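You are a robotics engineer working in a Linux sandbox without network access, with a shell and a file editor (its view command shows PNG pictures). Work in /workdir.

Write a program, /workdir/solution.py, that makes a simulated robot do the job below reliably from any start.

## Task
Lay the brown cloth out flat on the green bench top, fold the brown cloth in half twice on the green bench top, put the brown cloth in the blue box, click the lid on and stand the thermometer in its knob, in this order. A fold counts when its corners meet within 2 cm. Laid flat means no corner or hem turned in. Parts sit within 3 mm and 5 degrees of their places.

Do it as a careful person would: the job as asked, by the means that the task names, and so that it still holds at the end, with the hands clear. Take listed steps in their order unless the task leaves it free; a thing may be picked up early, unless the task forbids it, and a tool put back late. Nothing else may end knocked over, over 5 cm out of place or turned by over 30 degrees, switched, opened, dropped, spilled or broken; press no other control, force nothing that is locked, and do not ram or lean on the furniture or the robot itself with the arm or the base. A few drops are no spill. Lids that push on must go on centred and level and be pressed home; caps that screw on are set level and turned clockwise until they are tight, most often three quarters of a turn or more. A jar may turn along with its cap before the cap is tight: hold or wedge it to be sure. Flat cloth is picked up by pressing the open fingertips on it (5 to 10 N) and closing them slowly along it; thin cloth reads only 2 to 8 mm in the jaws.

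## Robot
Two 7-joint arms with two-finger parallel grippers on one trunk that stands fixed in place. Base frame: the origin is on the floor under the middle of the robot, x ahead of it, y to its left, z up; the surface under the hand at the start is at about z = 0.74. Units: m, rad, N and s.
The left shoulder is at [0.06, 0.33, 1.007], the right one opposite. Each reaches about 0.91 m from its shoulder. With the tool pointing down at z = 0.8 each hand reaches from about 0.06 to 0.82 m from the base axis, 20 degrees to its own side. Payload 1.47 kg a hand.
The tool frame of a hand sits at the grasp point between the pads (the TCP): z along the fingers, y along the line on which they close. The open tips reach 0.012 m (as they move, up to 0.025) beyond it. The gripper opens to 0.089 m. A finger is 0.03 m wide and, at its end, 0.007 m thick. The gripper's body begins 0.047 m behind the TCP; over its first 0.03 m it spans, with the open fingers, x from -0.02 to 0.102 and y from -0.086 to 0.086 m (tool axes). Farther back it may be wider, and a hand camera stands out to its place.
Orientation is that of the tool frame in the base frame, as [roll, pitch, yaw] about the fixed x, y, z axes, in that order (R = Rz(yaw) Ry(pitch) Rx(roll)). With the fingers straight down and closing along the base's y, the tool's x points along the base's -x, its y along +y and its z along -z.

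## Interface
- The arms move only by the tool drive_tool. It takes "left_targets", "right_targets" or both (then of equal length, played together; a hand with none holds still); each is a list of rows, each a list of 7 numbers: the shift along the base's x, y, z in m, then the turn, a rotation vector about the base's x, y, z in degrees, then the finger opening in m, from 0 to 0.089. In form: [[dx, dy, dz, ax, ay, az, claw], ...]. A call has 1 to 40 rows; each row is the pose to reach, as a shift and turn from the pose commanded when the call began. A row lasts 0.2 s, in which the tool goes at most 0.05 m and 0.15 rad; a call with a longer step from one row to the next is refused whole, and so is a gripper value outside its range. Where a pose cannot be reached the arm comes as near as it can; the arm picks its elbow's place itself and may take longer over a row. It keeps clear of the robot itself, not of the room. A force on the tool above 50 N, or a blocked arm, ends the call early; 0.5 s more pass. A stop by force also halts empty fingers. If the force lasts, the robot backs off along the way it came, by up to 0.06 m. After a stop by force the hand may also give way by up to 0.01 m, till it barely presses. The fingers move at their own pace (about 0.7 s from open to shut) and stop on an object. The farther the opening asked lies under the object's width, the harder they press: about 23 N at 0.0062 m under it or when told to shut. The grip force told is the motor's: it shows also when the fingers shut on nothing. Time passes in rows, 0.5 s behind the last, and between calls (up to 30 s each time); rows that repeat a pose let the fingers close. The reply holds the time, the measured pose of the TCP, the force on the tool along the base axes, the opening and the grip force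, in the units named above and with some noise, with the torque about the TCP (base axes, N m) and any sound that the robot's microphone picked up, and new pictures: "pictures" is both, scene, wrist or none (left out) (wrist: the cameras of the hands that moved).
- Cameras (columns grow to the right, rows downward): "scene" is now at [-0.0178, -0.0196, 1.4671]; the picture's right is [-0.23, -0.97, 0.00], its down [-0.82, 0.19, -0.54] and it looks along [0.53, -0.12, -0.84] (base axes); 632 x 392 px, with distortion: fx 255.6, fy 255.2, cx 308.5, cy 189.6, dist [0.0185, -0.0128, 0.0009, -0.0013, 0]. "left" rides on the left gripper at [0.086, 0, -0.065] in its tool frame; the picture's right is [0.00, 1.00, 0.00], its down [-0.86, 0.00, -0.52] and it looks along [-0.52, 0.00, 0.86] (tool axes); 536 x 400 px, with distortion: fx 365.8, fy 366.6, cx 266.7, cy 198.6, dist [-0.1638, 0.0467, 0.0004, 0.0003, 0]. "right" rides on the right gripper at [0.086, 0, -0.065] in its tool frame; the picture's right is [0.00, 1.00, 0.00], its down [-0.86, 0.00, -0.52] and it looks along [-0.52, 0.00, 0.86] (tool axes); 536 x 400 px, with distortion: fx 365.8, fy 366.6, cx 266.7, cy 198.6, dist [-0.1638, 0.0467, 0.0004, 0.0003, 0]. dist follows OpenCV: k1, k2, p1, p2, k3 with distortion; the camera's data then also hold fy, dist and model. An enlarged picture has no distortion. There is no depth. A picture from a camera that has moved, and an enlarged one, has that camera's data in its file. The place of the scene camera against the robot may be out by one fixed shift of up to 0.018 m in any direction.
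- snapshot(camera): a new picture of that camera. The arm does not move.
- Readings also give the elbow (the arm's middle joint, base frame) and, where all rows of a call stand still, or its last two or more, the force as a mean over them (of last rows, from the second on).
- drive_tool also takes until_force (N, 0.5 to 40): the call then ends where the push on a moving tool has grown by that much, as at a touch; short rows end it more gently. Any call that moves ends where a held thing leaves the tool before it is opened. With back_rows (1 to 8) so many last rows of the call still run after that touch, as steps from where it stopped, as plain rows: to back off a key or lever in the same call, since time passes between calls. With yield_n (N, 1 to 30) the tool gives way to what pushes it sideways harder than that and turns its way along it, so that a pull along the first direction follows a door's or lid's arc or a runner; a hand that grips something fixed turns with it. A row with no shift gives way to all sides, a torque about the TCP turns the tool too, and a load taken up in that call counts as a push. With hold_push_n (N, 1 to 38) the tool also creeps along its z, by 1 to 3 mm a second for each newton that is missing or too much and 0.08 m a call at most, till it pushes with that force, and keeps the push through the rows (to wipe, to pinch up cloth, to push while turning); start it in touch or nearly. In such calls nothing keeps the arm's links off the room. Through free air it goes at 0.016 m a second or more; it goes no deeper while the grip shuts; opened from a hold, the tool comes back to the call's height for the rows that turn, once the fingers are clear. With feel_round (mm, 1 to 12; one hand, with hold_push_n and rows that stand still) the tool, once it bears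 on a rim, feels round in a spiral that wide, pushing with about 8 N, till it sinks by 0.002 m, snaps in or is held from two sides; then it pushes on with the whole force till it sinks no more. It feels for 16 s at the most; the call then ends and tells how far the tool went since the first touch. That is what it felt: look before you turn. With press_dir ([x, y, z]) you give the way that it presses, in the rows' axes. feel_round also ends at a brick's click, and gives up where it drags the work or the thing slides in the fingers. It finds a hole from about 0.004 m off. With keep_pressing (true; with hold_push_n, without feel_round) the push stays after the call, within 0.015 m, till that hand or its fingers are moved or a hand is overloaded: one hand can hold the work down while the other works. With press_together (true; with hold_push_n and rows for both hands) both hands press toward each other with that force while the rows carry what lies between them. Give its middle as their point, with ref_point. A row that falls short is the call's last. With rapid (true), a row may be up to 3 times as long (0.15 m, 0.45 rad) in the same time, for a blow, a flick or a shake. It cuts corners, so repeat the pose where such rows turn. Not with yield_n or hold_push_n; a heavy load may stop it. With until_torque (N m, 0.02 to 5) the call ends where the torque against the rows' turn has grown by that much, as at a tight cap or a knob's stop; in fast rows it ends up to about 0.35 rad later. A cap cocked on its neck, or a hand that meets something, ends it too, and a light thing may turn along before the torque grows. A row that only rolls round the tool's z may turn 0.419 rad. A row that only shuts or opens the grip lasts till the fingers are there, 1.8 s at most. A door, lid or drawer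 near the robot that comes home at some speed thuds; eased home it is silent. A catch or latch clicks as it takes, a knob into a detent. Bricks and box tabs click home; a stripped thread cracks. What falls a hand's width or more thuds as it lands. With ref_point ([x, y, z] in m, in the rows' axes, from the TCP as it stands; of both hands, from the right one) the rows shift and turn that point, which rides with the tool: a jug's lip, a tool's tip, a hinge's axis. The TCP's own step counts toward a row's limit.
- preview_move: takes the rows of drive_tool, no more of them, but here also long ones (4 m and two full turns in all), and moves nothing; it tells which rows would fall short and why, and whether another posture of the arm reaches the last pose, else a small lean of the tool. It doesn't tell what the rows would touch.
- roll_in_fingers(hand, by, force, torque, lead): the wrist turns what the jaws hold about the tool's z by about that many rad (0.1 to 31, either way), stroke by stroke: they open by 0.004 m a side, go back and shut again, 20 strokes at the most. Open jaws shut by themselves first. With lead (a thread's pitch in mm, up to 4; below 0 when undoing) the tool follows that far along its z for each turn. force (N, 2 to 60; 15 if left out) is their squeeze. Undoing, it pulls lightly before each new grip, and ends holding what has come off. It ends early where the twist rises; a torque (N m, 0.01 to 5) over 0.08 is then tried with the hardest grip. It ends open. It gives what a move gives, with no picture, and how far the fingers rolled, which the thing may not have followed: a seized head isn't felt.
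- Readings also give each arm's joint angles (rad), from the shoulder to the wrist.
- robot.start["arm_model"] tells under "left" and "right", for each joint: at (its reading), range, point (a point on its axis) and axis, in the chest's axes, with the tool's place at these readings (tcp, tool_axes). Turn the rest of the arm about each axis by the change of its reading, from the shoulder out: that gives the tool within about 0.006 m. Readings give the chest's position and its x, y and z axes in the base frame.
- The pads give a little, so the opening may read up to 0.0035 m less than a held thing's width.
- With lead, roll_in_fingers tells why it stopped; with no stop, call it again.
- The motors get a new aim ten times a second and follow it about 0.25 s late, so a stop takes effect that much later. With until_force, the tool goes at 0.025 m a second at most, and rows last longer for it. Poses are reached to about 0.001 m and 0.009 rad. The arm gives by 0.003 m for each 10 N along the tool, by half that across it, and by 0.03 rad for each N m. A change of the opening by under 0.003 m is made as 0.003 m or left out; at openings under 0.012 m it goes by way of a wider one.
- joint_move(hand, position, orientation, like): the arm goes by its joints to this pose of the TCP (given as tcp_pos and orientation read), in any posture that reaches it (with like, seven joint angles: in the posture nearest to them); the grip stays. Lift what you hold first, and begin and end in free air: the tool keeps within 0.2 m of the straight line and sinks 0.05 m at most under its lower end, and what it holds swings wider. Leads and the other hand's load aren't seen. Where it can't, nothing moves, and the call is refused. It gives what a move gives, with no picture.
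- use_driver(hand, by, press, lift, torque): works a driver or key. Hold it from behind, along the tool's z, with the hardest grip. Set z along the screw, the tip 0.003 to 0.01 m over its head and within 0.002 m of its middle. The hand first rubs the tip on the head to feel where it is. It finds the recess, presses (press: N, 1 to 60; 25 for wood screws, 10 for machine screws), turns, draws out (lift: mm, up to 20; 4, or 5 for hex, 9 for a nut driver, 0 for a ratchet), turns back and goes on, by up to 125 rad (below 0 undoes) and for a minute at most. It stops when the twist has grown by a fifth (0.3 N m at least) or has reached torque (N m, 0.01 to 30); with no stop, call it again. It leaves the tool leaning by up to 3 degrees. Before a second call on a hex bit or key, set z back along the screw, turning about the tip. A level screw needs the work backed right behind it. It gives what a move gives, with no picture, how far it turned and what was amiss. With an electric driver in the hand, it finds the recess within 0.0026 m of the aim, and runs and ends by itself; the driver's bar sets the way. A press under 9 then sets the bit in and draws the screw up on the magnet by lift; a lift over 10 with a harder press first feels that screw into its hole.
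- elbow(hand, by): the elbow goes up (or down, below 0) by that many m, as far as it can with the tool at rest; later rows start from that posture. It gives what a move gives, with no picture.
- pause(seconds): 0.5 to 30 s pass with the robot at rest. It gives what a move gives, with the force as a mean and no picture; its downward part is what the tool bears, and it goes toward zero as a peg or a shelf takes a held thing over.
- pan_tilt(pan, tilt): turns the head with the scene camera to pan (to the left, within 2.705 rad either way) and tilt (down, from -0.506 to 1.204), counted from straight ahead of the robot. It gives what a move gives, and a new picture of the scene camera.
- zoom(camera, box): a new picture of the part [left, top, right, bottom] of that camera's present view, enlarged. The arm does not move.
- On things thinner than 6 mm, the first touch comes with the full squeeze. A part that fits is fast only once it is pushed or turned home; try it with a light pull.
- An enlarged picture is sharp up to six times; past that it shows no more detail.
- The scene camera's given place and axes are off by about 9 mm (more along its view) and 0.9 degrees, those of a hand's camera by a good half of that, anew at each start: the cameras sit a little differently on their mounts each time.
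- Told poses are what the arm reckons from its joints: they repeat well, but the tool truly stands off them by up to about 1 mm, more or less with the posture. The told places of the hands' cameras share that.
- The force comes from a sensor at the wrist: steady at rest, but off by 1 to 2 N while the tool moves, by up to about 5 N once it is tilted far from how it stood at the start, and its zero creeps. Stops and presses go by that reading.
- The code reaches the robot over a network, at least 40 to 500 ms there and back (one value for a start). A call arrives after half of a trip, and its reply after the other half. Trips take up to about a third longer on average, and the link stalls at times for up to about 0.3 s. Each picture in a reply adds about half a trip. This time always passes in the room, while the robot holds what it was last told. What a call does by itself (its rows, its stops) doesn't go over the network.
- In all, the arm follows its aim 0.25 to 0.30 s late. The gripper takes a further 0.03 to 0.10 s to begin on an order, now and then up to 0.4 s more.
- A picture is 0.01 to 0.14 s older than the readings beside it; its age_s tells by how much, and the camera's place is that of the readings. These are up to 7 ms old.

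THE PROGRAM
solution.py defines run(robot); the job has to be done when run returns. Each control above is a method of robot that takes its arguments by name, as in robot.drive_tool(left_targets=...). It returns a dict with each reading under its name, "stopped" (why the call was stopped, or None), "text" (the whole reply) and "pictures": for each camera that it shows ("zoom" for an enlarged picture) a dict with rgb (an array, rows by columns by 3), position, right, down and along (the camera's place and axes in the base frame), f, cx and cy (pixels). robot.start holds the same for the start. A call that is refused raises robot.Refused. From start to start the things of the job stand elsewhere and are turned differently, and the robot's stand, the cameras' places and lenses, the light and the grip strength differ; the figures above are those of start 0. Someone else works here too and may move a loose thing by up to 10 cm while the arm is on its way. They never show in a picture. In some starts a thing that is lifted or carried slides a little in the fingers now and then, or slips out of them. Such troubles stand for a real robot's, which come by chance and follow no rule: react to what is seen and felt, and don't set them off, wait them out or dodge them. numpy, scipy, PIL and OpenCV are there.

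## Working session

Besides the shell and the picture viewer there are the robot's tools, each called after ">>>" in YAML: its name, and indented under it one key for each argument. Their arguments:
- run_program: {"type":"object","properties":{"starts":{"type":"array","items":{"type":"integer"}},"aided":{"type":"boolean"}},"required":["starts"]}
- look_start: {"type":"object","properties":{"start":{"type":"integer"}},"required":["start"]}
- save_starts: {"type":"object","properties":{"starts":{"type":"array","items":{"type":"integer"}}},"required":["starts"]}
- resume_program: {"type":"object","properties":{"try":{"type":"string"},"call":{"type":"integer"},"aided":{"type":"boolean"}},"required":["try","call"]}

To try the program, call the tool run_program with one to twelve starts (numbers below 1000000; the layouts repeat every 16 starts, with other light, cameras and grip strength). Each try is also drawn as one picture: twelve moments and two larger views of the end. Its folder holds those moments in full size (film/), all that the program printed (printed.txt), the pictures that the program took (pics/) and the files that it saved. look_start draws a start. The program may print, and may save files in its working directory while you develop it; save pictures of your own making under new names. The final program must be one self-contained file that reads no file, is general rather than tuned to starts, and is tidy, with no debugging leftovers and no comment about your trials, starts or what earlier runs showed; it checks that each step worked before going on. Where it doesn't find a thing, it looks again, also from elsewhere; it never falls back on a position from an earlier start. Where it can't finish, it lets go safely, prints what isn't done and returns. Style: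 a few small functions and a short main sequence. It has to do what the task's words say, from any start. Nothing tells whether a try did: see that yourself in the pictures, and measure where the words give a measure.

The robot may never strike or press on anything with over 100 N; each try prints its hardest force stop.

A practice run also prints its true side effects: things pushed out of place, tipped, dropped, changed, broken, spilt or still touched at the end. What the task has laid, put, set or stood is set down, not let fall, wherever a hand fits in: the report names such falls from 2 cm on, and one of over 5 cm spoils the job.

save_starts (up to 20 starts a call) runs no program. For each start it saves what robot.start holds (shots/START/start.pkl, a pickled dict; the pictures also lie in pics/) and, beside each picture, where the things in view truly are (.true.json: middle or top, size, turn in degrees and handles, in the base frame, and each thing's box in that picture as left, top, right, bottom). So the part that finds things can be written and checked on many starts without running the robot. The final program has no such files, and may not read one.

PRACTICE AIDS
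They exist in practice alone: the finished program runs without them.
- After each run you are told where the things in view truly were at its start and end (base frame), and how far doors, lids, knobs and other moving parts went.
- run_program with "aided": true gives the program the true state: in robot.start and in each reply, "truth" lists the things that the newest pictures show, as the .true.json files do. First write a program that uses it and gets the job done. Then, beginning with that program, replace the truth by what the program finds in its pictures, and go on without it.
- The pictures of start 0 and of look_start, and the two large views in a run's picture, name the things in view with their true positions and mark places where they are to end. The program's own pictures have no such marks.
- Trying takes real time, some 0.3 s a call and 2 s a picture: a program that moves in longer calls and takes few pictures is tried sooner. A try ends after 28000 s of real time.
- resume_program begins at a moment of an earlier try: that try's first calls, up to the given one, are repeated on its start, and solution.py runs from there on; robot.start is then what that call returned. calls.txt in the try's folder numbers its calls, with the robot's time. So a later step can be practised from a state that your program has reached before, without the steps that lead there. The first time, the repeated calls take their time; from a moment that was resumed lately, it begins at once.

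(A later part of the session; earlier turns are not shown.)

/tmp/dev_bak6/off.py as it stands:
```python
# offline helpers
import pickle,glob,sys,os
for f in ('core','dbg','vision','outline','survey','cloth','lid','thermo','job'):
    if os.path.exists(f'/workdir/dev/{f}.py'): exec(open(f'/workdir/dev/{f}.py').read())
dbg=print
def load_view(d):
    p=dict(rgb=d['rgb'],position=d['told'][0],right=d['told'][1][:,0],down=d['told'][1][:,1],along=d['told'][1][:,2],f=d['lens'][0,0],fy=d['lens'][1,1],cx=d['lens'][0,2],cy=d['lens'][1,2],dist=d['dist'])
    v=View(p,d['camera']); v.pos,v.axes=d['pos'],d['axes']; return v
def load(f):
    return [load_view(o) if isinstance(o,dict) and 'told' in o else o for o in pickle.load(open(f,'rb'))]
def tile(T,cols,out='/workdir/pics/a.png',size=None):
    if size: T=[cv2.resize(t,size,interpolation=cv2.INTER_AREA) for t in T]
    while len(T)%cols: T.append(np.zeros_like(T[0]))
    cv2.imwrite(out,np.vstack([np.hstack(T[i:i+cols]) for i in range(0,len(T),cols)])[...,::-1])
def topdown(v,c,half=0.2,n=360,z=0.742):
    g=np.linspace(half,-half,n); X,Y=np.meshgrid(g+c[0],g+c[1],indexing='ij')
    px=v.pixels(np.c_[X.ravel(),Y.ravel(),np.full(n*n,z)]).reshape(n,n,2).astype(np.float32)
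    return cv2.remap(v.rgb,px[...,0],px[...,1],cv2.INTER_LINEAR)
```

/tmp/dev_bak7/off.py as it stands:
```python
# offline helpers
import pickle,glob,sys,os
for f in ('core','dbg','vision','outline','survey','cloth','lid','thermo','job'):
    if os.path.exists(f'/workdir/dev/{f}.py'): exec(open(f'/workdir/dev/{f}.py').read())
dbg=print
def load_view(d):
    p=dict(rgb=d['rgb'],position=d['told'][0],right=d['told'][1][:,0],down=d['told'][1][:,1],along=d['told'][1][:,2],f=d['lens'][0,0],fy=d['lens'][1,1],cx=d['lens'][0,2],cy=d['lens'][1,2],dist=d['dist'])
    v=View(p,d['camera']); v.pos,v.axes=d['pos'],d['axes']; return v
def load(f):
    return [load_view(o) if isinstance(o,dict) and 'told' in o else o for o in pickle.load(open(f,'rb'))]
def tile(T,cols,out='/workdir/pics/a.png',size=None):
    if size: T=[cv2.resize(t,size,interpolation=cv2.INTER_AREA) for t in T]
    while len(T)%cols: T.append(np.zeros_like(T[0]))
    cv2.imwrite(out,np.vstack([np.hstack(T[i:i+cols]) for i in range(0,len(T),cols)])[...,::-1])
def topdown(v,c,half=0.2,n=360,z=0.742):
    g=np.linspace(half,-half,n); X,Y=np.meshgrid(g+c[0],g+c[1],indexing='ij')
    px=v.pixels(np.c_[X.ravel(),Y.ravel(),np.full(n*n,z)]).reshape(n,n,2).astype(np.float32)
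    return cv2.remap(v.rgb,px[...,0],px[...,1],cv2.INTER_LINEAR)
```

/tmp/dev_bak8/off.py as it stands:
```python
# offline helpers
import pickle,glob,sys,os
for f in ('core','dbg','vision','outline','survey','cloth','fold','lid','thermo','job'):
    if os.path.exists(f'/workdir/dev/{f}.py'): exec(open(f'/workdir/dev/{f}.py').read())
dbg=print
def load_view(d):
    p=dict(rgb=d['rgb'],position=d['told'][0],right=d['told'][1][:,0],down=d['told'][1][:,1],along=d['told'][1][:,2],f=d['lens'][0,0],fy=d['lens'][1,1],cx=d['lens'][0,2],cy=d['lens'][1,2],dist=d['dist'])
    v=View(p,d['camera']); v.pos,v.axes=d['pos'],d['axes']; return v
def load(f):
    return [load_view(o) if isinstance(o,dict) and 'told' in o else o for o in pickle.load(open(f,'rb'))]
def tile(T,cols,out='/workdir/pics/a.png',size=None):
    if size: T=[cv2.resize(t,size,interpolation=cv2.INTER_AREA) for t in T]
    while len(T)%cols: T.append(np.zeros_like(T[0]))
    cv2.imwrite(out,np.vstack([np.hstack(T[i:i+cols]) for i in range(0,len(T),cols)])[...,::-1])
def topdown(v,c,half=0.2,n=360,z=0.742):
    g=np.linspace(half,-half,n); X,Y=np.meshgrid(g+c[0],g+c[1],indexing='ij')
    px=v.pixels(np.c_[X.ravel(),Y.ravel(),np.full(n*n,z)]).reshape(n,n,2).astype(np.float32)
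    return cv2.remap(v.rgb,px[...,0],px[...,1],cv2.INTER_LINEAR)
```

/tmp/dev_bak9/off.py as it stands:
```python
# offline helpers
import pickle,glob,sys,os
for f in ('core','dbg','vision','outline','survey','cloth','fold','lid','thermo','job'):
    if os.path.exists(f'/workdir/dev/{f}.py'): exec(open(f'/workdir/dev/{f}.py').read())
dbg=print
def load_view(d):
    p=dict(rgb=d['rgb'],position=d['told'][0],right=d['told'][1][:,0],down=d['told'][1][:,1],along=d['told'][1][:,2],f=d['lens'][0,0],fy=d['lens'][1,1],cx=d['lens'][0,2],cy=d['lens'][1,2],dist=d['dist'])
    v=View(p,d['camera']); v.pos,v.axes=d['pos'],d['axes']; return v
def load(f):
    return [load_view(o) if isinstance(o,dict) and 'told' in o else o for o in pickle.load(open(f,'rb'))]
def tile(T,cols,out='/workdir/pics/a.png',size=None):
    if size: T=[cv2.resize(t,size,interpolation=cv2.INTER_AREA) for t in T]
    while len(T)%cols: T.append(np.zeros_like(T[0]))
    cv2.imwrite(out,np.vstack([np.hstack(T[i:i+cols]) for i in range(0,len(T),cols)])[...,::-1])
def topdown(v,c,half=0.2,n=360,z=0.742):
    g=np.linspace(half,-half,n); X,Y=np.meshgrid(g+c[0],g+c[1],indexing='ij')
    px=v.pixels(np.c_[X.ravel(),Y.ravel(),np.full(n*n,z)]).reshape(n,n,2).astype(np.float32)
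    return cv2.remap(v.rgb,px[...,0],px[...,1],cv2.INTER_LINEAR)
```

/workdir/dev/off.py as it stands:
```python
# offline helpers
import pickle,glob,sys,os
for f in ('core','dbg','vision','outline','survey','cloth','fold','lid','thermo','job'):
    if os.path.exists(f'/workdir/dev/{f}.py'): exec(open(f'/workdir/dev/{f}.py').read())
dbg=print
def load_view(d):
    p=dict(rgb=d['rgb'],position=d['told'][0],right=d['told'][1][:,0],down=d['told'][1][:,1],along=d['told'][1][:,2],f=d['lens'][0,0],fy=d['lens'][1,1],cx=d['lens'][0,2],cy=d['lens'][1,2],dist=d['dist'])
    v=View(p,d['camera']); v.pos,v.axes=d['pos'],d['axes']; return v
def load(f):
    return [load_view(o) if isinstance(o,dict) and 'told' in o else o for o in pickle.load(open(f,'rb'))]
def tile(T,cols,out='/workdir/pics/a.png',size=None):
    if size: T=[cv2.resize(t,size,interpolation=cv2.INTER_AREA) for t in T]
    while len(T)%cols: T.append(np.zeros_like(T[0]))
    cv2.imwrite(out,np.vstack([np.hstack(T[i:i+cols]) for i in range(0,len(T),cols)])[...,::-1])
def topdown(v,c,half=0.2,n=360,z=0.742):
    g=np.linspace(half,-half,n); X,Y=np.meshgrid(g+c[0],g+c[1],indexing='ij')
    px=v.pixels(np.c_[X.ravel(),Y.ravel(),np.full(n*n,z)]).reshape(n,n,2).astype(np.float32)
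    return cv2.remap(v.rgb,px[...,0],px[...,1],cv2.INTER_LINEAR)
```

View /workdir/pics/a.png

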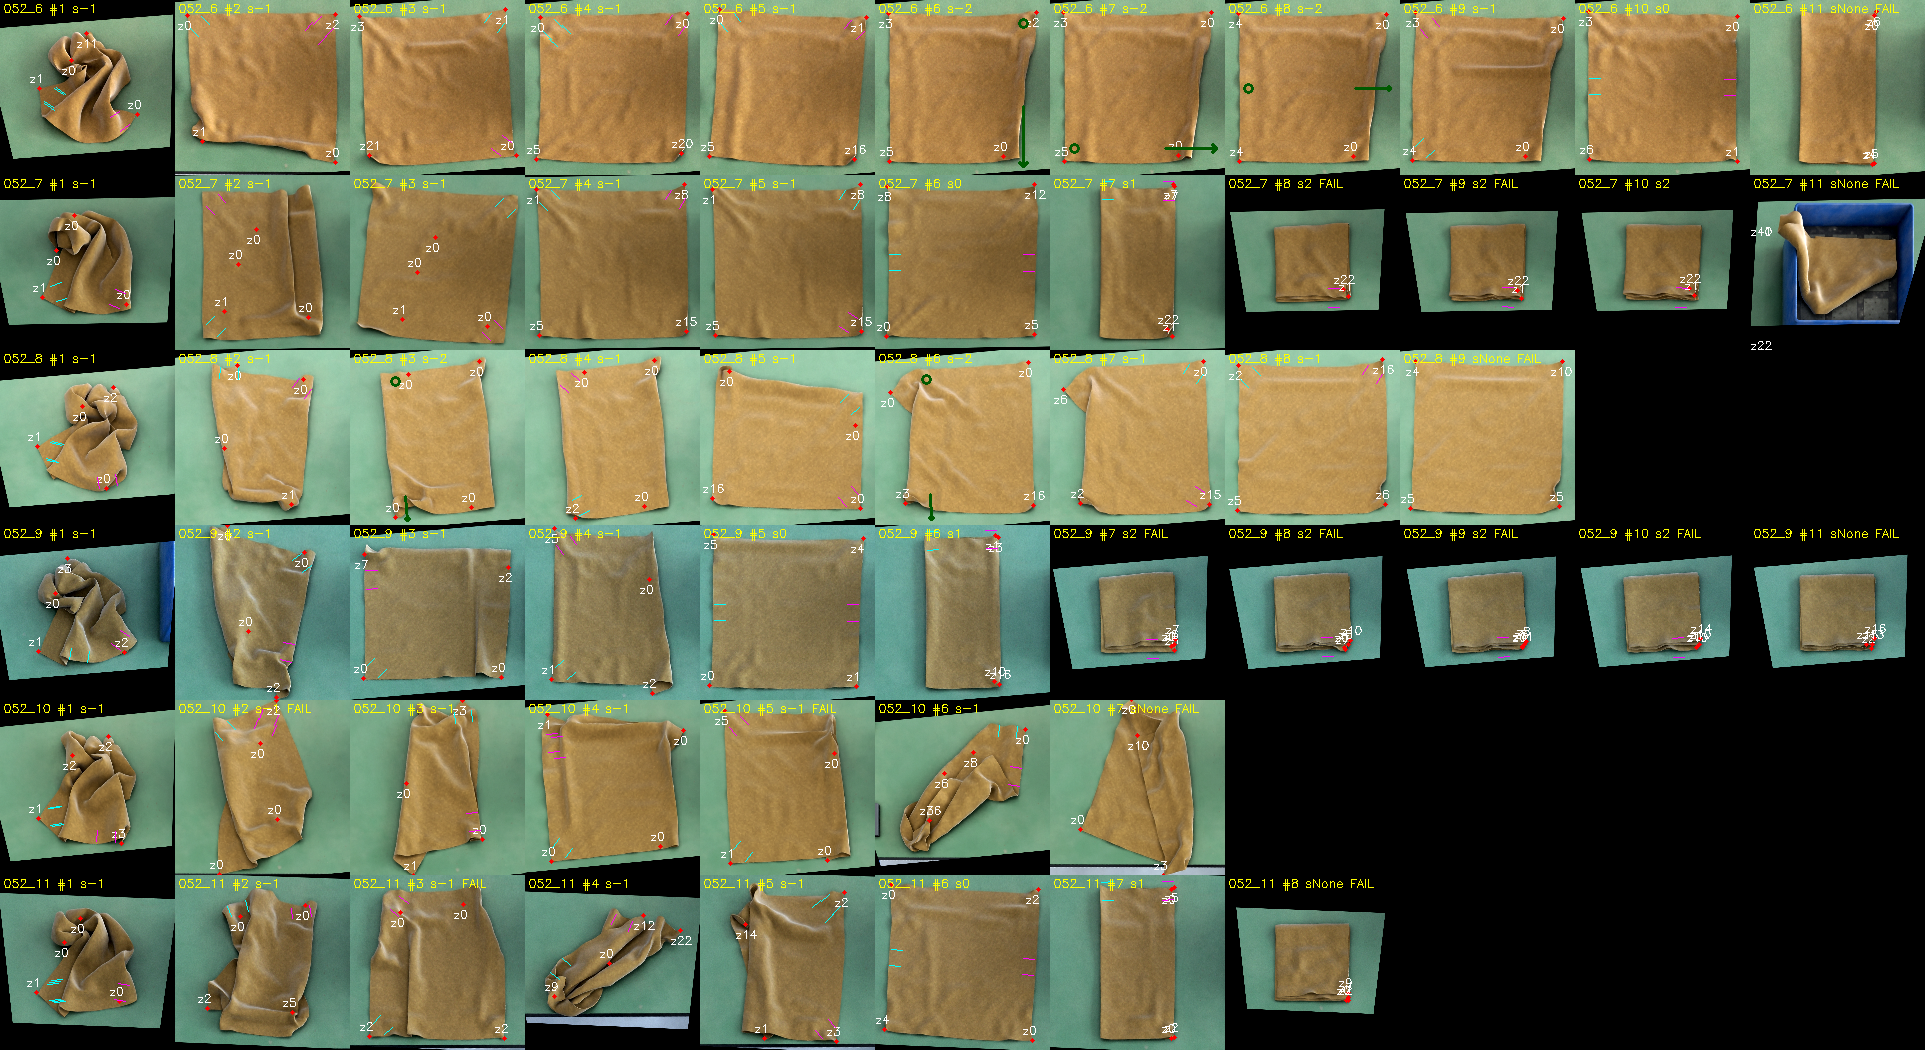

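```bash
cd /workdir && cat /tmp/stagepics.py; python3 folds.py 044 045 046 047 048 049 050 051 | grep -E "box|miss" | cut -c1-200; grep -n "box_cloth" runs/052_start9/log.txt | head -12 | cut -c1-220; ls runs/052_start9/pics | tail -40 | tr '\n' ' '
```

```text
# stagepics.py run n cam : files of camera `cam` taken after the n-th last "cloth" zoom (approx: by listing order)
import sys,glob,os,re
d='/workdir/runs/'+sys.argv[1]+'/pics/'
fs=sorted(glob.glob(d+'*.png'))
a,b=map(int,sys.argv[3].split(':')) if len(sys.argv)>3 else (0,0)
l=[f for f in fs if re.search(sys.argv[2],f)]
print(' '.join(l[a:b if b else None]))
046_6   box   8.0 5.8>None  x   2   2  -2  -1 | y  11  14  -8 -16 | z   0   3   3   4  3D 30 2D 30 
047_1   miss  7.5 5.2>None  x  44 110 -72 -82 | y  33   1  92 -127 | z   0   3   1   0  3D 232 2D 232 {grip=hem, bite4=0.036, lean4=5.5, rock4=9
047_2   box   4.4 3.2>None  x  -2   6  -5   1 | y  16  14  -8 -22 | z   0   1  17  16  3D 42 2D 39 {grip=crease, bite4=0.03, lean4=6, rock4=9
047_7   miss  3.8 3.8>None  x   5   2 -10   4 | y -11  -1  14  -2 | z   0   0  15   5  3D 33 2D 29 {grip=corner, bite4=0.045, lean4=5, rock4=9
047_10  box   3.8 3.5>None  x  -1   2  -4   2 | y   8   8   5 -21 | z   0   4  14  19  3D 35 2D 29 {grip=crease, bite4=0.03, lean4=6, rock4=9
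049_1   miss  7.2 5.2>None  x 152 151 -157 -146 | y -16 -48  58   6 | z   0   0   0  19  3D 325 2D 325 {grip=hem, bite4=0.036, lean4=5.5, rock4=9
049_3   box   6.8 5.9>None  x -50   8   8  34 | y  22  18 -35  -5 | z   0   2  26  27  3D 92 2D 88 {grip=along, bite4=0.01
049_5   box   4.4 4.4>None  x   9   3 -21   8 | y  10  -8  12 -14 | z   0   0  10  21  3D 40 2D 39 {grip=corner, bite4=0.045, lean4=5, rock4=9
049_6   box   1.9 1.9>None  x  18 -45 -63  90 | y  -6  49  52 -94 | z   0   3  26   0  3D 213 2D 211 {grip=along, bite4=0.01
051_3   box   3.7 3.7>None  x   4  10   9 -24 | y -44 -49 -46 139 | z   8   4   0  53  3D 197 2D 191 {grip=end
051_5   box   4.4 3.9>None  x -20 -34 -37  92 | y -50 -49 -44 144 | z  12   0   2  29  3D 232 2D 230 {grip=corner, bite4=0.045
051_6   box   3.5 3.5>None  x   4   1   0  -5 | y  -6  -2   3   5 | z   5  12   1   0  3D 15 2D 14 {grip=end
051_11  box   3.9 3.9>None  x   3  -8  -9  13 | y  -4  -2  -3  10 | z  13   2   0   0  3D 26 2D 26 {grip=corner, bite4=0.045
240:[156] pinch<scoop_up<box_cloth  t=354.1 | r [0.3398, 0.0169, 0.7846] y-88 l[13, 1] F[0.2, -0.2, 0.3] w0.0032
241:[157] go<scoop_up<box_cloth  t=356.0 | r [0.3602, 0.0184, 0.8003] y-88 l[13, 1] F[0.1, 0.0, 0.4] w0.0027
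244:[158] go<scoop_up<box_cloth  t=357.5 | r [0.3401, 0.0164, 0.7844] y-88 l[13, 1] F[0.4, -0.2, 0.6] w0.0027
268:[173] pinch<scoop_up<box_cloth  t=380.4 | r [0.349, 0.0166, 0.7833] y-89 l[13, 0] F[0.0, -0.5, 0.4] w0.0036
269:[174] go<scoop_up<box_cloth  t=382.3 | r [0.3691, 0.0182, 0.7979] y-89 l[13, 0] F[-0.1, -0.2, 0.4] w0.0036
272:[175] go<scoop_up<box_cloth  t=383.8 | r [0.3491, 0.0158, 0.783] y-89 l[13, 0] F[0.4, -0.2, 1.0] w0.0036
296:[190] pinch<scoop_up<box_cloth  t=406.9 | r [0.3534, 0.0155, 0.7826] y-87 l[13, 1] F[0.5, -0.2, 0.3] w0.0036
297:[191] go<scoop_up<box_cloth  t=408.8 | r [0.3729, 0.0169, 0.798] y-87 l[13, 1] F[0.1, -0.1, 0.5] w0.0036
300:[192] go<scoop_up<box_cloth  t=410.3 | r [0.3533, 0.015, 0.782] y-87 l[13, 1] F[0.2, -0.2, 0.6] w0.0036
324:[207] pinch<scoop_up<box_cloth  t=433.1 | r [0.3469, 0.0106, 0.7836] y-88 l[13, 1] F[0.3, -0.2, 0.6] w0.0048
325:[208] go<scoop_up<box_cloth  t=435.0 | r [0.3672, 0.0122, 0.7986] y-88 l[13, 1] F[0.2, -0.2, 0.5] w0.0048
328:[209] go<scoop_up<box_cloth  t=436.6 | r [0.3472, 0.0102, 0.7832] y-88 l[13, 1] F[0.4, -0.1, 0.7] w0.0048
211_scene.json 211_scene.png 213_right.json 213_right.png 214_right.json 214_right.png 215_right.json 215_right.png 216_right.json 216_right.png 221_scene.json 221_scene.png 222_zoom.json 222_zoom.png 223_scene.json 223_scene.png 224_zoom.json 224_zoom.png 225_scene.json 225_scene.png 226_zoom.json 226_zoom.png 228_scene.json 228_scene.png 230_right.json 230_right.png 231_right.json 231_right.png 232_right.json 232_right.png 233_right.json 233_right.png 238_scene.json 238_scene.png 239_zoom.json 239_zoom.png 240_scene.json 240_scene.png 241_zoom.json 241_zoom.png 
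```

```bash
cd /workdir && cat mont.py; sed -n 232,246p runs/052_start9/log.txt | cut -c1-220; ls runs/052_start9/pics/*_right.png | tail -24 | xargs -n1 basename | tr '\n' ' '; python3 mont.py pics/a.png 4 480 $(ls runs/052_start9/pics/*_right.png | tail -16)
```

```text
import sys,glob
from PIL import Image, ImageDraw
def mont(files,out,cols=3,w=536):
    ims=[Image.open(f).convert('RGB') for f in files]
    ims=[i.resize((w,int(i.height*w/i.width))) for i in ims]
    h=max(i.height for i in ims)
    rows=(len(ims)+cols-1)//cols
    M=Image.new('RGB',(w*cols,h*rows))
    for k,i in enumerate(ims):
        ImageDraw.Draw(i).text((3,3),'/'.join(files[k].split('/')[-3:]).replace('/pics','').replace('.png',''),fill=(255,255,0))
        M.paste(i,((k%cols)*w,(k//cols)*h))
    M.save(out)
if __name__=='__main__':
    mont(sys.argv[4:],sys.argv[1],int(sys.argv[2]),int(sys.argv[3]))
   FIT box [ 0.4689 -0.2779  0.0806] 0.43 ([0.47, -0.275, 0.791], -90.0, 0)
[151] go<hover<scoop_up  t=344.9 | r [0.3224, 0.0177, 0.8069] y-89 l[5, 0] F[0.0, -0.2, 0.8] w0.0416
[152] look<hover<scoop_up snapshot t=344.9 taken
   stray 0
   TRUE cloth hover  0.27 0.758 d [13, 16, 10, 12, 22, 9]
[153] go<pinch<scoop_up  t=346.8 | r [0.3231, 0.0177, 0.7718] y-88 l[5, 0] F[0.2, -0.2, 0.3] w0.0416
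[154] press<pinch<scoop_up  t=349.0 | r [0.3228, 0.0174, 0.7657] y-88 l[5, 0] F[-1.6, -1.2, 7.5] w0.042
[155] press<pinch<scoop_up  t=352.5 | r [0.3411, 0.0198, 0.7707] y-88 l[13, 1] F[-0.9, -0.5, 11.0] w0.0032
[156] pinch<scoop_up<box_cloth  t=354.1 | r [0.3398, 0.0169, 0.7846] y-88 l[13, 1] F[0.2, -0.2, 0.3] w0.0032
[157] go<scoop_up<box_cloth  t=356.0 | r [0.3602, 0.0184, 0.8003] y-88 l[13, 1] F[0.1, 0.0, 0.4] w0.0027
   TRUE cloth held  0.25 0.784 d [45, 46, 10, 9, 5, 36]
   LEFT right 0.76
[158] go<scoop_up<box_cloth  t=357.5 | r [0.3401, 0.0164, 0.7844] y-88 l[13, 1] F[0.4, -0.2, 0.6] w0.0027
FAILED a ply stays on the bench
[159] let_go<put_cloth_down<pack_cloth  t=359.2 | r [0.3403, 0.0171, 0.773] y-88 l[13, 1] F[0.2, 0.2, 2.3] w0.0027 stopped in row 2 (right hand): FORCE
155_right.png 156_right.png 157_right.png 158_right.png 159_right.png 161_right.png 164_right.png 165_right.png 177_right.png 178_right.png 179_right.png 180_right.png 195_right.png 196_right.png 197_right.png 198_right.png 213_right.png 214_right.png 215_right.png 216_right.png 230_right.png 231_right.png 232_right.png 233_right.png 
```

View /workdir/pics/a.png

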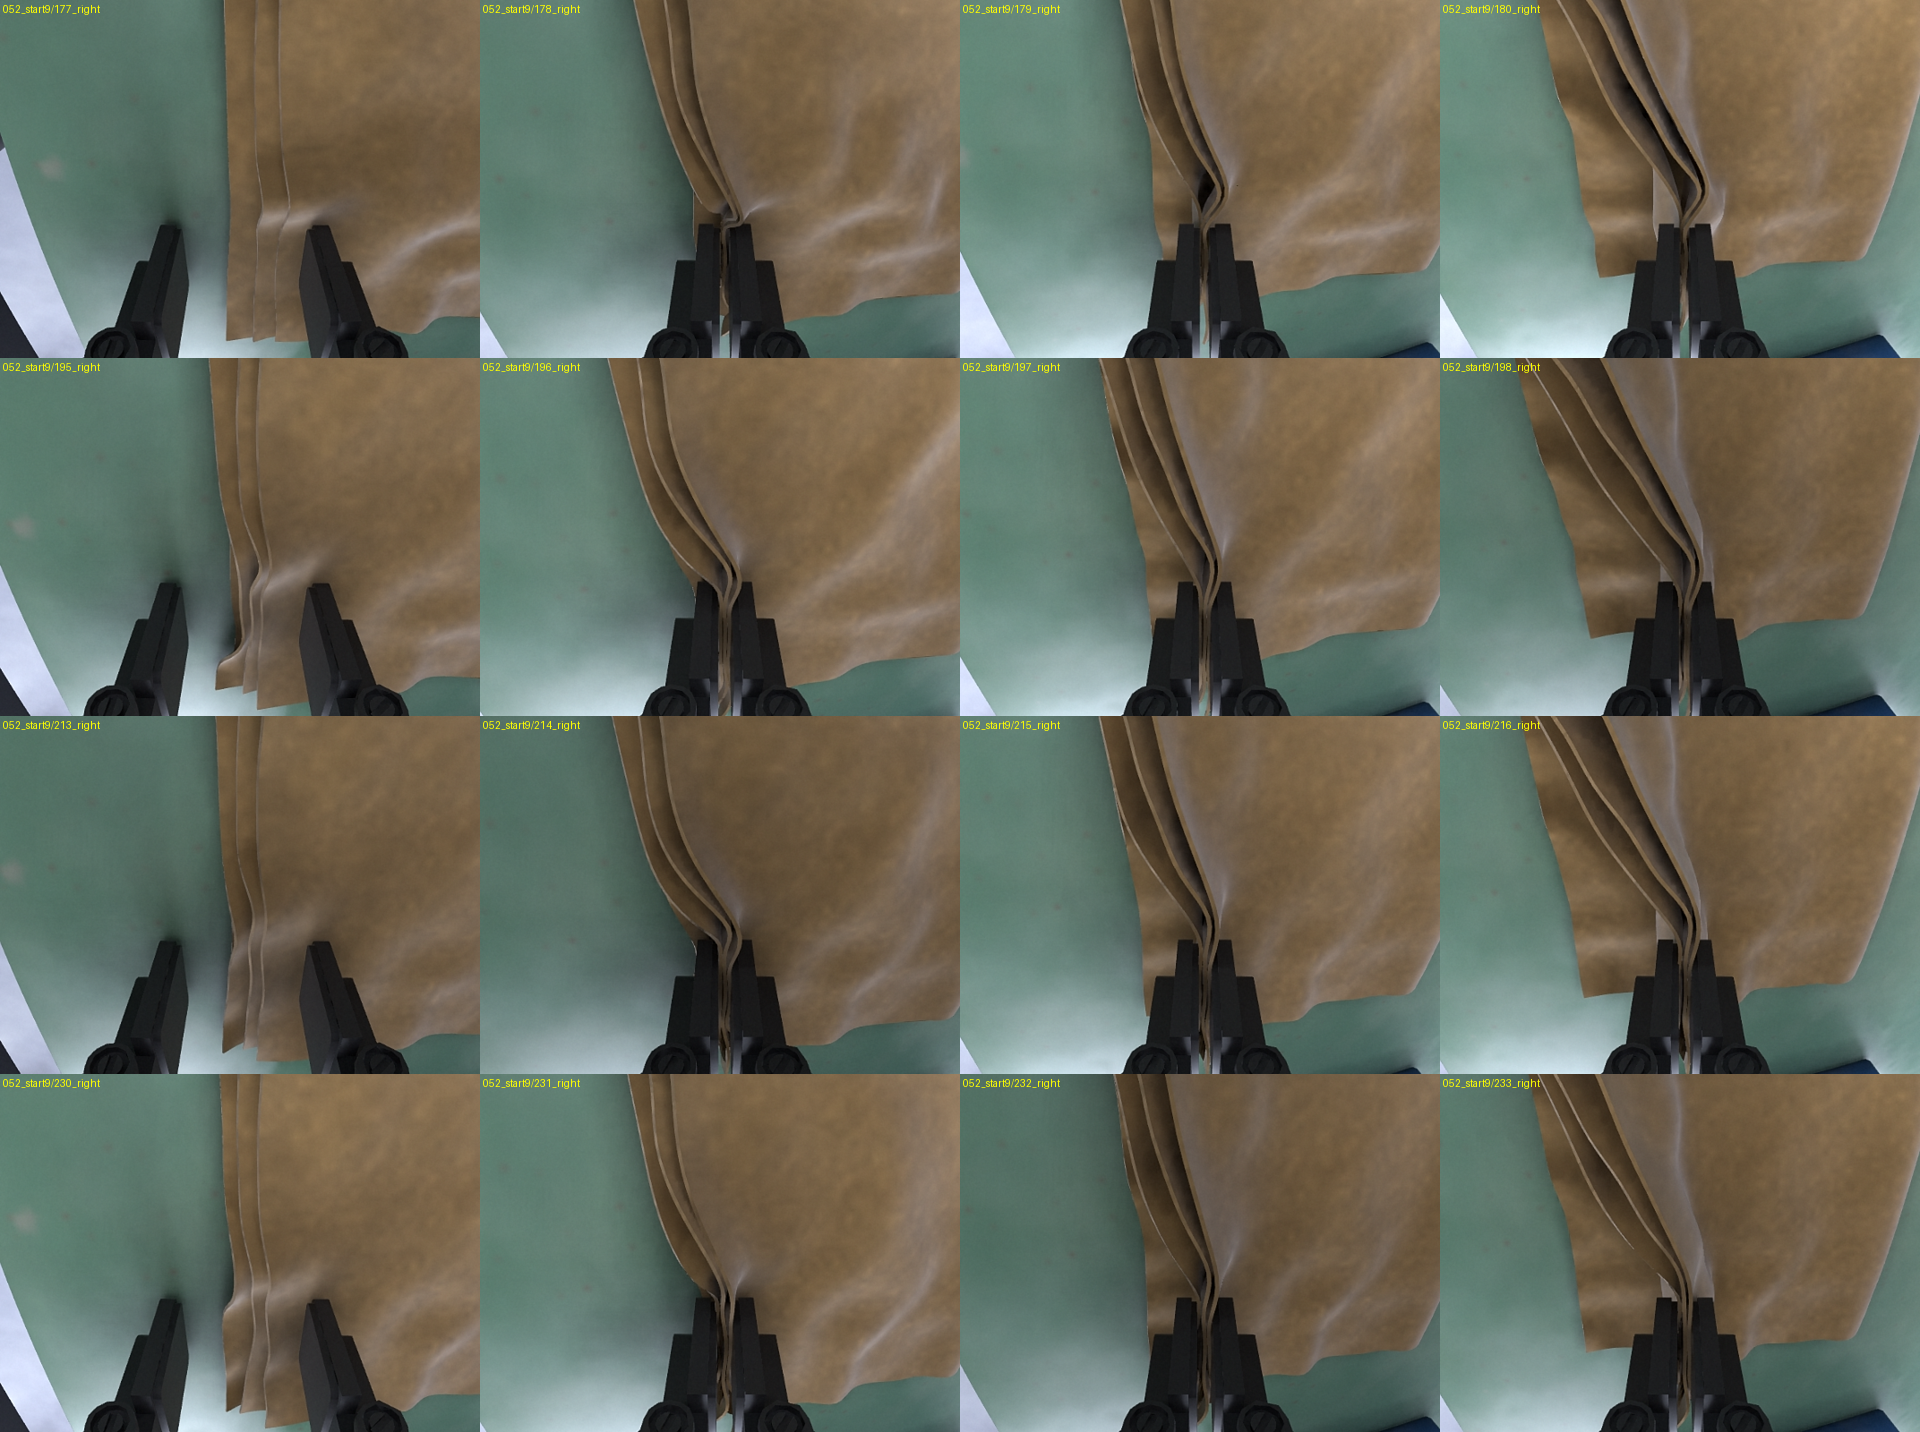

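```bash
cd /workdir && cat /tmp/tipz.py; for s in 4 5 7 9; do echo == $s; grep -E "press<pinch<(first_fold|scoop_up)" runs/052_start$s/log.txt | sed -E 's/t=[0-9.]+//; s/\[[-0-9.]+, [-0-9.]+, (0\.7[0-9]+)\]/\1/g' | cut -c1-170; done
```

```text
exec(open('/workdir/dev/off.py').read())
T=[]
for a in sys.argv[2:]:
    r,n,ks=a.split(':')
    v,line,tr=load(f'runs/{r}/{int(n):03d}_cloth.pkl')
    for k in ks:
        P=np.array(tr['own_corners'][int(k)]); p=v.pixels([P])[0]; w=55
        im=cv2.getRectSubPix(v.rgb,(2*w,2*w),(float(p[0]),float(p[1]))); im=cv2.resize(im,(260,260),interpolation=cv2.INTER_CUBIC)
        im=np.clip((im.astype(float)-30)*1.5,0,255).astype(np.uint8)
        cv2.circle(im,(130,130),2,(255,0,0),-1); cv2.putText(im,'%s %s c%s z%d'%(r.replace('_start','_'),n,k,(P[2]-0.741)*1000),(3,12),0,0.4,(255,255,0),1); T.append(im)
tile(T,int(sys.argv[1]))
== 4
[93] press<pinch<first_fold   | l 0.766 y272 l[0, 0] F[-2.0, 0.2, 7.1] w0.0356 | r 0.7655 y-88 l[0, 0] F[-0.1, -1.1, 7.0] w0.0356
[94] press<pinch<first_fold   | l 0.7662 y272 l[0, 0] F[-0.7, 0.5, 7.9] w0.0023 | r 0.7661 y-88 l[0, 0] F[-0.3, 0.3, 6.7] w0.0023
[108] press<pinch<scoop_up   | l 0.7649 y271 l[-3, 0] F[-1.4, 0.6, 7.7] w0.0408 | r 0.7649 y-270 l[-3, 0] F[-2.2, -1.8, 8.2] w0.0404
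[109] press<pinch<scoop_up   | l 0.7664 y270 l[-7, -1] F[1.1, -1.7, 8.0] w0.002 | r 0.766 y-270 l[-7, 0] F[1.4, 0.8, 7.6] w0.0029
[130] press<pinch<scoop_up   | r 0.7657 y-91 l[5, 0] F[-2.2, -3.0, 7.7] w0.042
[131] press<pinch<scoop_up   | r 0.7699 y-91 l[13, 0] F[-1.4, 0.8, 9.5] w0.004
== 5
[156] press<pinch<first_fold   | l 0.7658 y272 l[0, 0] F[-0.7, -0.6, 8.1] w0.0364 | r 0.7659 y-88 l[0, 0] F[-1.4, -1.1, 8.9] w0.0351
[157] press<pinch<first_fold   | l 0.7662 y272 l[0, 0] F[-0.3, -0.6, 8.2] w0.0039 | r 0.766 y-88 l[1, 0] F[-0.3, -0.7, 7.6] w0.0029
[171] press<pinch<scoop_up   | l 0.7648 y273 l[-3, 0] F[-1.4, 0.9, 8.6] w0.04 | r 0.7656 y-267 l[-3, 0] F[-0.9, -1.7, 7.9] w0.0393
[172] press<pinch<scoop_up   | l 0.7658 y273 l[-7, -1] F[1.9, -1.5, 7.6] w0.0021 | r 0.7664 y-267 l[-6, 0] F[1.6, 0.0, 7.3] w0.0029
[192] press<pinch<scoop_up   | r 0.7661 y-89 l[5, 0] F[-1.8, -2.2, 7.3] w0.0421
[193] press<pinch<scoop_up   | r 0.7673 y-89 l[13, 1] F[-2.3, -0.6, 9.7] w0.0036
[210] press<pinch<scoop_up   | r 0.7658 y-83 l[5, 1] F[-1.9, -2.8, 7.6] w0.0424
[211] press<pinch<scoop_up   | r 0.7666 y-83 l[13, 2] F[-2.1, 0.0, 8.1] w0.0044
== 7
[144] press<pinch<first_fold   | l 0.7663 y270 l[0, 0] F[-0.7, -0.3, 8.0] w0.0358 | r 0.7656 y-90 l[0, 0] F[-0.7, -0.8, 8.0] w0.0358
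[145] press<pinch<first_fold   | l 0.7664 y270 l[0, 0] F[-0.5, -1.0, 7.5] w0.0035 | r 0.766 y-90 l[0, 0] F[0.4, -0.9, 8.6] w0.0035
[159] press<pinch<scoop_up   | l 0.7648 y270 l[-3, 0] F[-1.8, 0.8, 7.8] w0.0403 | r 0.7648 y-270 l[-3, 0] F[-1.1, -1.1, 8.2] w0.04
[160] press<pinch<scoop_up   | l 0.7663 y270 l[-6, 0] F[1.4, -1.2, 7.1] w0.0019 | r 0.7662 y-270 l[-7, 0] F[1.7, 1.2, 7.6] w0.0038
[181] press<pinch<scoop_up   | r 0.7654 y-88 l[5, 0] F[-1.8, -2.7, 7.9] w0.0419
[182] press<pinch<scoop_up   | r 0.7678 y-88 l[13, 1] F[-1.5, -0.1, 7.2] w0.0035
[198] press<pinch<scoop_up   | r 0.7656 y-91 l[5, 0] F[-1.7, -2.8, 7.5] w0.0429
[199] press<pinch<scoop_up   | r 0.7671 y-91 l[13, 0] F[-1.1, 0.4, 8.4] w0.0045
[215] press<pinch<scoop_up   | r 0.7657 y-93 l[5, 0] F[-1.1, -3.5, 8.1] w0.0422
[216] press<pinch<scoop_up   | r 0.7669 y-93 l[13, 0] F[-1.8, 0.1, 8.5] w0.0038
== 9
[117] press<pinch<first_fold   | l 0.7657 y270 l[0, 0] F[-0.5, -0.4, 6.6] w0.0359 | r 0.7656 y-90 l[0, 0] F[-1.3, -1.0, 7.6] w0.0367
[118] press<pinch<first_fold   | l 0.7661 y269 l[0, 0] F[0.0, 0.0, 7.7] w0.0032 | r 0.7659 y-90 l[1, 0] F[0.1, -1.3, 8.6] w0.0023
[132] press<pinch<scoop_up   | l 0.7643 y272 l[-3, 0] F[-0.8, 1.2, 7.9] w0.0397 | r 0.7648 y-268 l[-3, 0] F[-1.5, -1.8, 7.9] w0.0397
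[133] press<pinch<scoop_up   | l 0.7656 y271 l[-6, 0] F[2.2, -1.5, 8.2] w0.0021 | r 0.766 y-268 l[-7, 0] F[2.0, -0.1, 7.6] w0.0021
[154] press<pinch<scoop_up   | r 0.7657 y-88 l[5, 0] F[-1.6, -1.2, 7.5] w0.042
[155] press<pinch<scoop_up   | r 0.7707 y-88 l[13, 1] F[-0.9, -0.5, 11.0] w0.0032
[171] press<pinch<scoop_up   | r 0.7655 y-88 l[5, 0] F[-1.5, -3.3, 7.7] w0.0424
[172] press<pinch<scoop_up   | r 0.7672 y-89 l[13, 1] F[-2.0, -0.2, 8.0] w0.004
[188] press<pinch<scoop_up   | r 0.7656 y-87 l[5, 0] F[-1.7, -2.9, 7.9] w0.0424
[189] press<pinch<scoop_up   | r 0.7671 y-86 l[13, 1] F[-1.4, 0.3, 8.0] w0.004
[205] press<pinch<scoop_up   | r 0.7657 y-88 l[5, 0] F[-1.4, -3.3, 8.2] w0.0424
[206] press<pinch<scoop_up   | r 0.7668 y-88 l[13, 1] F[-1.8, -0.1, 8.8] w0.0053
```

```bash
cd /workdir && grep -E "SEEN|TAKE|^half|tucked" runs/052_start1/log.txt | cut -c1-170 | head -24; python3 /tmp/seq.py 5 380 052_start1:2-6 052_start2:2-4 052_start6:5-6 | grep -v tucked; grep -A3 -B6 "FAILED" runs/052_start10/log.txt | cut -c1-260 | head -24
```

```text
   SEEN sides [0.2426 0.2413 0.2449 0.1935] blunt 0.0957 dent 0.0826 bulge 0.0154 area 0.395
   TAKE {'left': (array([0.4598, 0.1356]), 0.036, 48), 'right': (array([ 0.4677, -0.0413]), 0.04, -62)} False
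half 0.09275316196363675
half 0.11298498659448385
   SEEN sides [0.3053 0.2904 0.325  0.2804] blunt 0.0055 dent 0.0032 bulge 0.0122 area 0.881
   tucked [96, -174, -84, 6] [0.001 0.002 0.039 0.009] [0. 0. 1. 1.] scraped []
   TAKE {'right': (array([0.6083, 0.2194]), 0.036, -96), 'left': (array([0.3409, 0.1918]), 0.036, -96)} True
half 0.12336862883504612
   SEEN sides [0.3033 0.3039 0.3294 0.2739] blunt 0.0098 dent 0.0094 bulge 0.0220 area 0.894
   tucked [90, -180, -90, 0] [0.001 0.002 0.04  0.01 ] [0.  0.  1.  0.7] scraped [180]
   TAKE {'right': (array([0.6271, 0.2171]), 0.036, -90), 'left': (array([0.3587, 0.2197]), 0.036, -90)} True
half 0.12208658059933619
   SEEN sides [0.3199 0.3192 0.3281 0.267 ] blunt 0.0082 dent 0.0061 bulge 0.0095 area 0.925
   tucked [92, -178, -88, 1] [0.001 0.001 0.037 0.002] [0. 0. 1. 0.] scraped [ 91. 180.]
   TAKE {'right': (array([0.638 , 0.2058]), 0.036, -92), 'left': (array([0.3678, 0.1949]), 0.036, -92)} True
half 0.1181334728400217
   SEEN sides [0.3168 0.2956 0.3248 0.2769] blunt 0.0059 dent 0.0060 bulge 0.0184 area 0.905
   tucked [177, -93, -2, 87] [0.002 0.038 0.004 0.003] [0.  1.  0.7 0. ] scraped [ -2.  88. 180.]
   TAKE {'right': (array([0.6447, 0.216 ]), 0.036, -87), 'left': (array([0.3745, 0.2266]), 0.036, -87)} True
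half 0.12398724744425771
   SEEN sides [0.3096 0.2944 0.3321 0.2955] blunt 0.0053 dent 0.0050 bulge 0.0239 area 0.934
   SEEN sides [0.3162 0.3019 0.3264 0.2909] blunt 0.0066 dent 0.0054 bulge 0.0234 area 0.936
   SEEN sides [0.316  0.298  0.3248 0.2967] blunt 0.0065 dent 0.0049 bulge 0.0252 area 0.937
   tucked [91, -179, -89, 0] [0.001 0.001 0.027 0.004] [0. 0. 1. 1.] scraped [-89.  -0.  92. 180.]
[87] go<through<lift  t=172.9 | l [0.2634, 0.1304, 1.0777] y201 l[0, -19] F[0.1, -0.9, 0.1] w0.0024 | r [0.2622, 0.0384, 1.0784] y-43 l[0, 19] F[0.5, 0.9, -0.4] w0.0024
[88] go<through<lay_out  t=179.0 | l [0.619, 0.1304, 0.7753] y201 l[-1, -20] F[0.1, -0.2, 0.3] w0.0024 | r [0.6166, 0.0383, 0.7762] y-43 l[1, 20] F[0.3, 0.5, 0.4] w0.0024
[89] go<smooth_out<spread_once  t=181.6 | l [0.6378, 0.1371, 0.7667] y201 l[-1, -20] F[-0.7, -0.2, 2.9] w0.0364 | r [0.6304, 0.025, 0.7667] y-43 l[1, 20] F[-0.2, 0.9, 3.2] w0.0347
   smooth [np.float64(3.2), np.float64(2.9)]
[90] go<smooth_out<spread_once  t=183.6 | l [0.6378, 0.1374, 0.8254] y201 l[-1, -20] F[0.4, -0.1, 0.0] w0.0357 | r [0.631, 0.0245, 0.8246] y-43 l[1, 20] F[0.2, 0.3, 0.0] w0.0367
[91] go<brush<smooth_out  t=186.5 | l [0.6416, 0.1578, 0.8267] y146 l[-3, -9] F[1.3, 1.5, 0.9] w0.0178 | r [0.5928, 0.0552, 0.8239] y-91 l[6, 10] F[-0.4, 2.0, -0.8] w0.0206 stops so far: 1, the hardest at 59 N stopped in row 11 (right hand): the force on the t
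FAILED a move was cut short: stopped in row 11 (right hand): the force on the tool passed its limit at 59 N (the readings are from after the stop) (hand on the other arm); the commanded pose is now the measured one
[92] park<pack_cloth<persist  t=190.6 | l [0.3481, 0.4387, 1.098] y89 l[1, -1] F[0.3, -0.2, -0.2] w0.0886 q[0.0, -0.6, -0.3, 2.2, -0.1, 1.5, -1.8] | r [0.3485, -0.4391, 1.1007] y-91 l[-1, -1] F[0.5, 0.3, -0.1] w0.0889 q[0.7, -0.8, -0.7, 2.1, -0.5, 1.7, -1.4] s
[93] look<see_cloth<pack_cloth snapshot t=190.6 taken
[94] zoom<see_cloth<pack_cloth zoom t=190.6 3.71 times
--
   TRUE cloth hover  0.75 0.779 d [255, 231, 210, 327, 390, 328]
[133] go<pinch<spread_once  t=297.1 | l [0.3537, 0.1757, 0.77] y137 l[0, 0] F[0.2, 0.0, 0.2] w0.036 | r [0.6259, 0.1843, 0.7708] y-136 l[12, 11] F[0.4, 0.2, 0.5] w0.0357 stops so far: 1, the hardest at 59 N
[134] press<pinch<spread_once  t=299.4 | l [0.3551, 0.1754, 0.7662] y137 l[0, 0] F[-1.2, 0.3, 9.2] w0.0364 | r [0.6266, 0.1851, 0.7687] y-136 l[12, 12] F[-0.5, -0.8, 7.8] w0.0357 stops so far: 1, the hardest at 59 N
[135] press<pinch<spread_once  t=302.8 | l [0.3676, 0.164, 0.7666] y137 l[0, 0] F[-1.3, 1.0, 7.2] w0.0021 | r [0.6143, 0.1738, 0.7687] y-136 l[12, 12] F[1.2, 1.5, 7.9] w0.0024 stops so far: 1, the hardest at 59 N
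[136] pinch<spread_once<pack_cloth  t=304.2 | l [0.3666, 0.1642, 0.7833] y137 l[0, 0] F[0.5, 0.1, -0.2] w0.0021 | r [0.6127, 0.1714, 0.7805] y-136 l[12, 12] F[0.4, 0.1, 0.1] w0.0024 stops so far: 1, the hardest at 59 N
[137] go<through<lift  t=310.2 | l [0.2632, 0.1962, 1.08] y44 l[0, 0] F[0.4, -0.1, -0.2] w0.0 | r [0.2619, -0.0272, 1.08] y-229 l[0, 0] F[0.5, 0.0, 0.1] w0.0024 stops so far: 1, the hardest at 59 N stopped in row 27 (left hand): the held thing left the tool; t
FAILED a move was cut short: stopped in row 27 (left hand): the held thing left the tool; the commanded pose is now the measured one
[138] trail_out<put_cloth_down<pack_cloth  t=312.1 | l [0.2633, 0.1962, 1.0801] y44 l[0, 0] F[0.1, -0.1, 0.0] w0.0301 stops so far: 1, the hardest at 59 N
[139] park<trail_out<put_cloth_down  t=315.1 | l [0.3492, 0.4395, 1.0997] y90 l[0, 0] F[-0.1, -0.5, -0.3] w0.0889 q[0.6, -0.7, -0.6, 2.2, -0.4, 1.6, -1.5] stops so far: 1, the hardest at 59 N
[140] go<through<trail_out  t=323.4 | r [0.3408, 0.2342, 0.7802] y-229 l[0, 0] F[1.1, -0.4, 0.2] w0.0024 stops so far: 1, the hardest at 59 N
--
[164] go<smooth_out<spread_once  t=389.4 | l [0.6162, 0.1675, 0.8355] y180 l[0, -19] F[-0.1, 0.1, -0.3] w0.0395 | r [0.6187, 0.0012, 0.8357] y-180 l[0, 19] F[0.1, 0.2, 0.1] w0.0403 stops so far: 1, the hardest at 59 N
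[165] park<pack_cloth<persist  t=393.7 | l [0.3503, 0.4403, 1.0999] y90 l[0, 0] F[-0.5, -0.1, -0.6] w0.0889 q[0.4, -0.7, -0.5, 2.2, -0.3, 1.6, -1.6] | r [0.3498, -0.4399, 1.1005] y-90 l[0, 0] F[0.4, 0.3, 0.2] w0.0889 q[1.2, -1.1, -0.7, 2.1, -0.7, 2.0, -1.1] st
```

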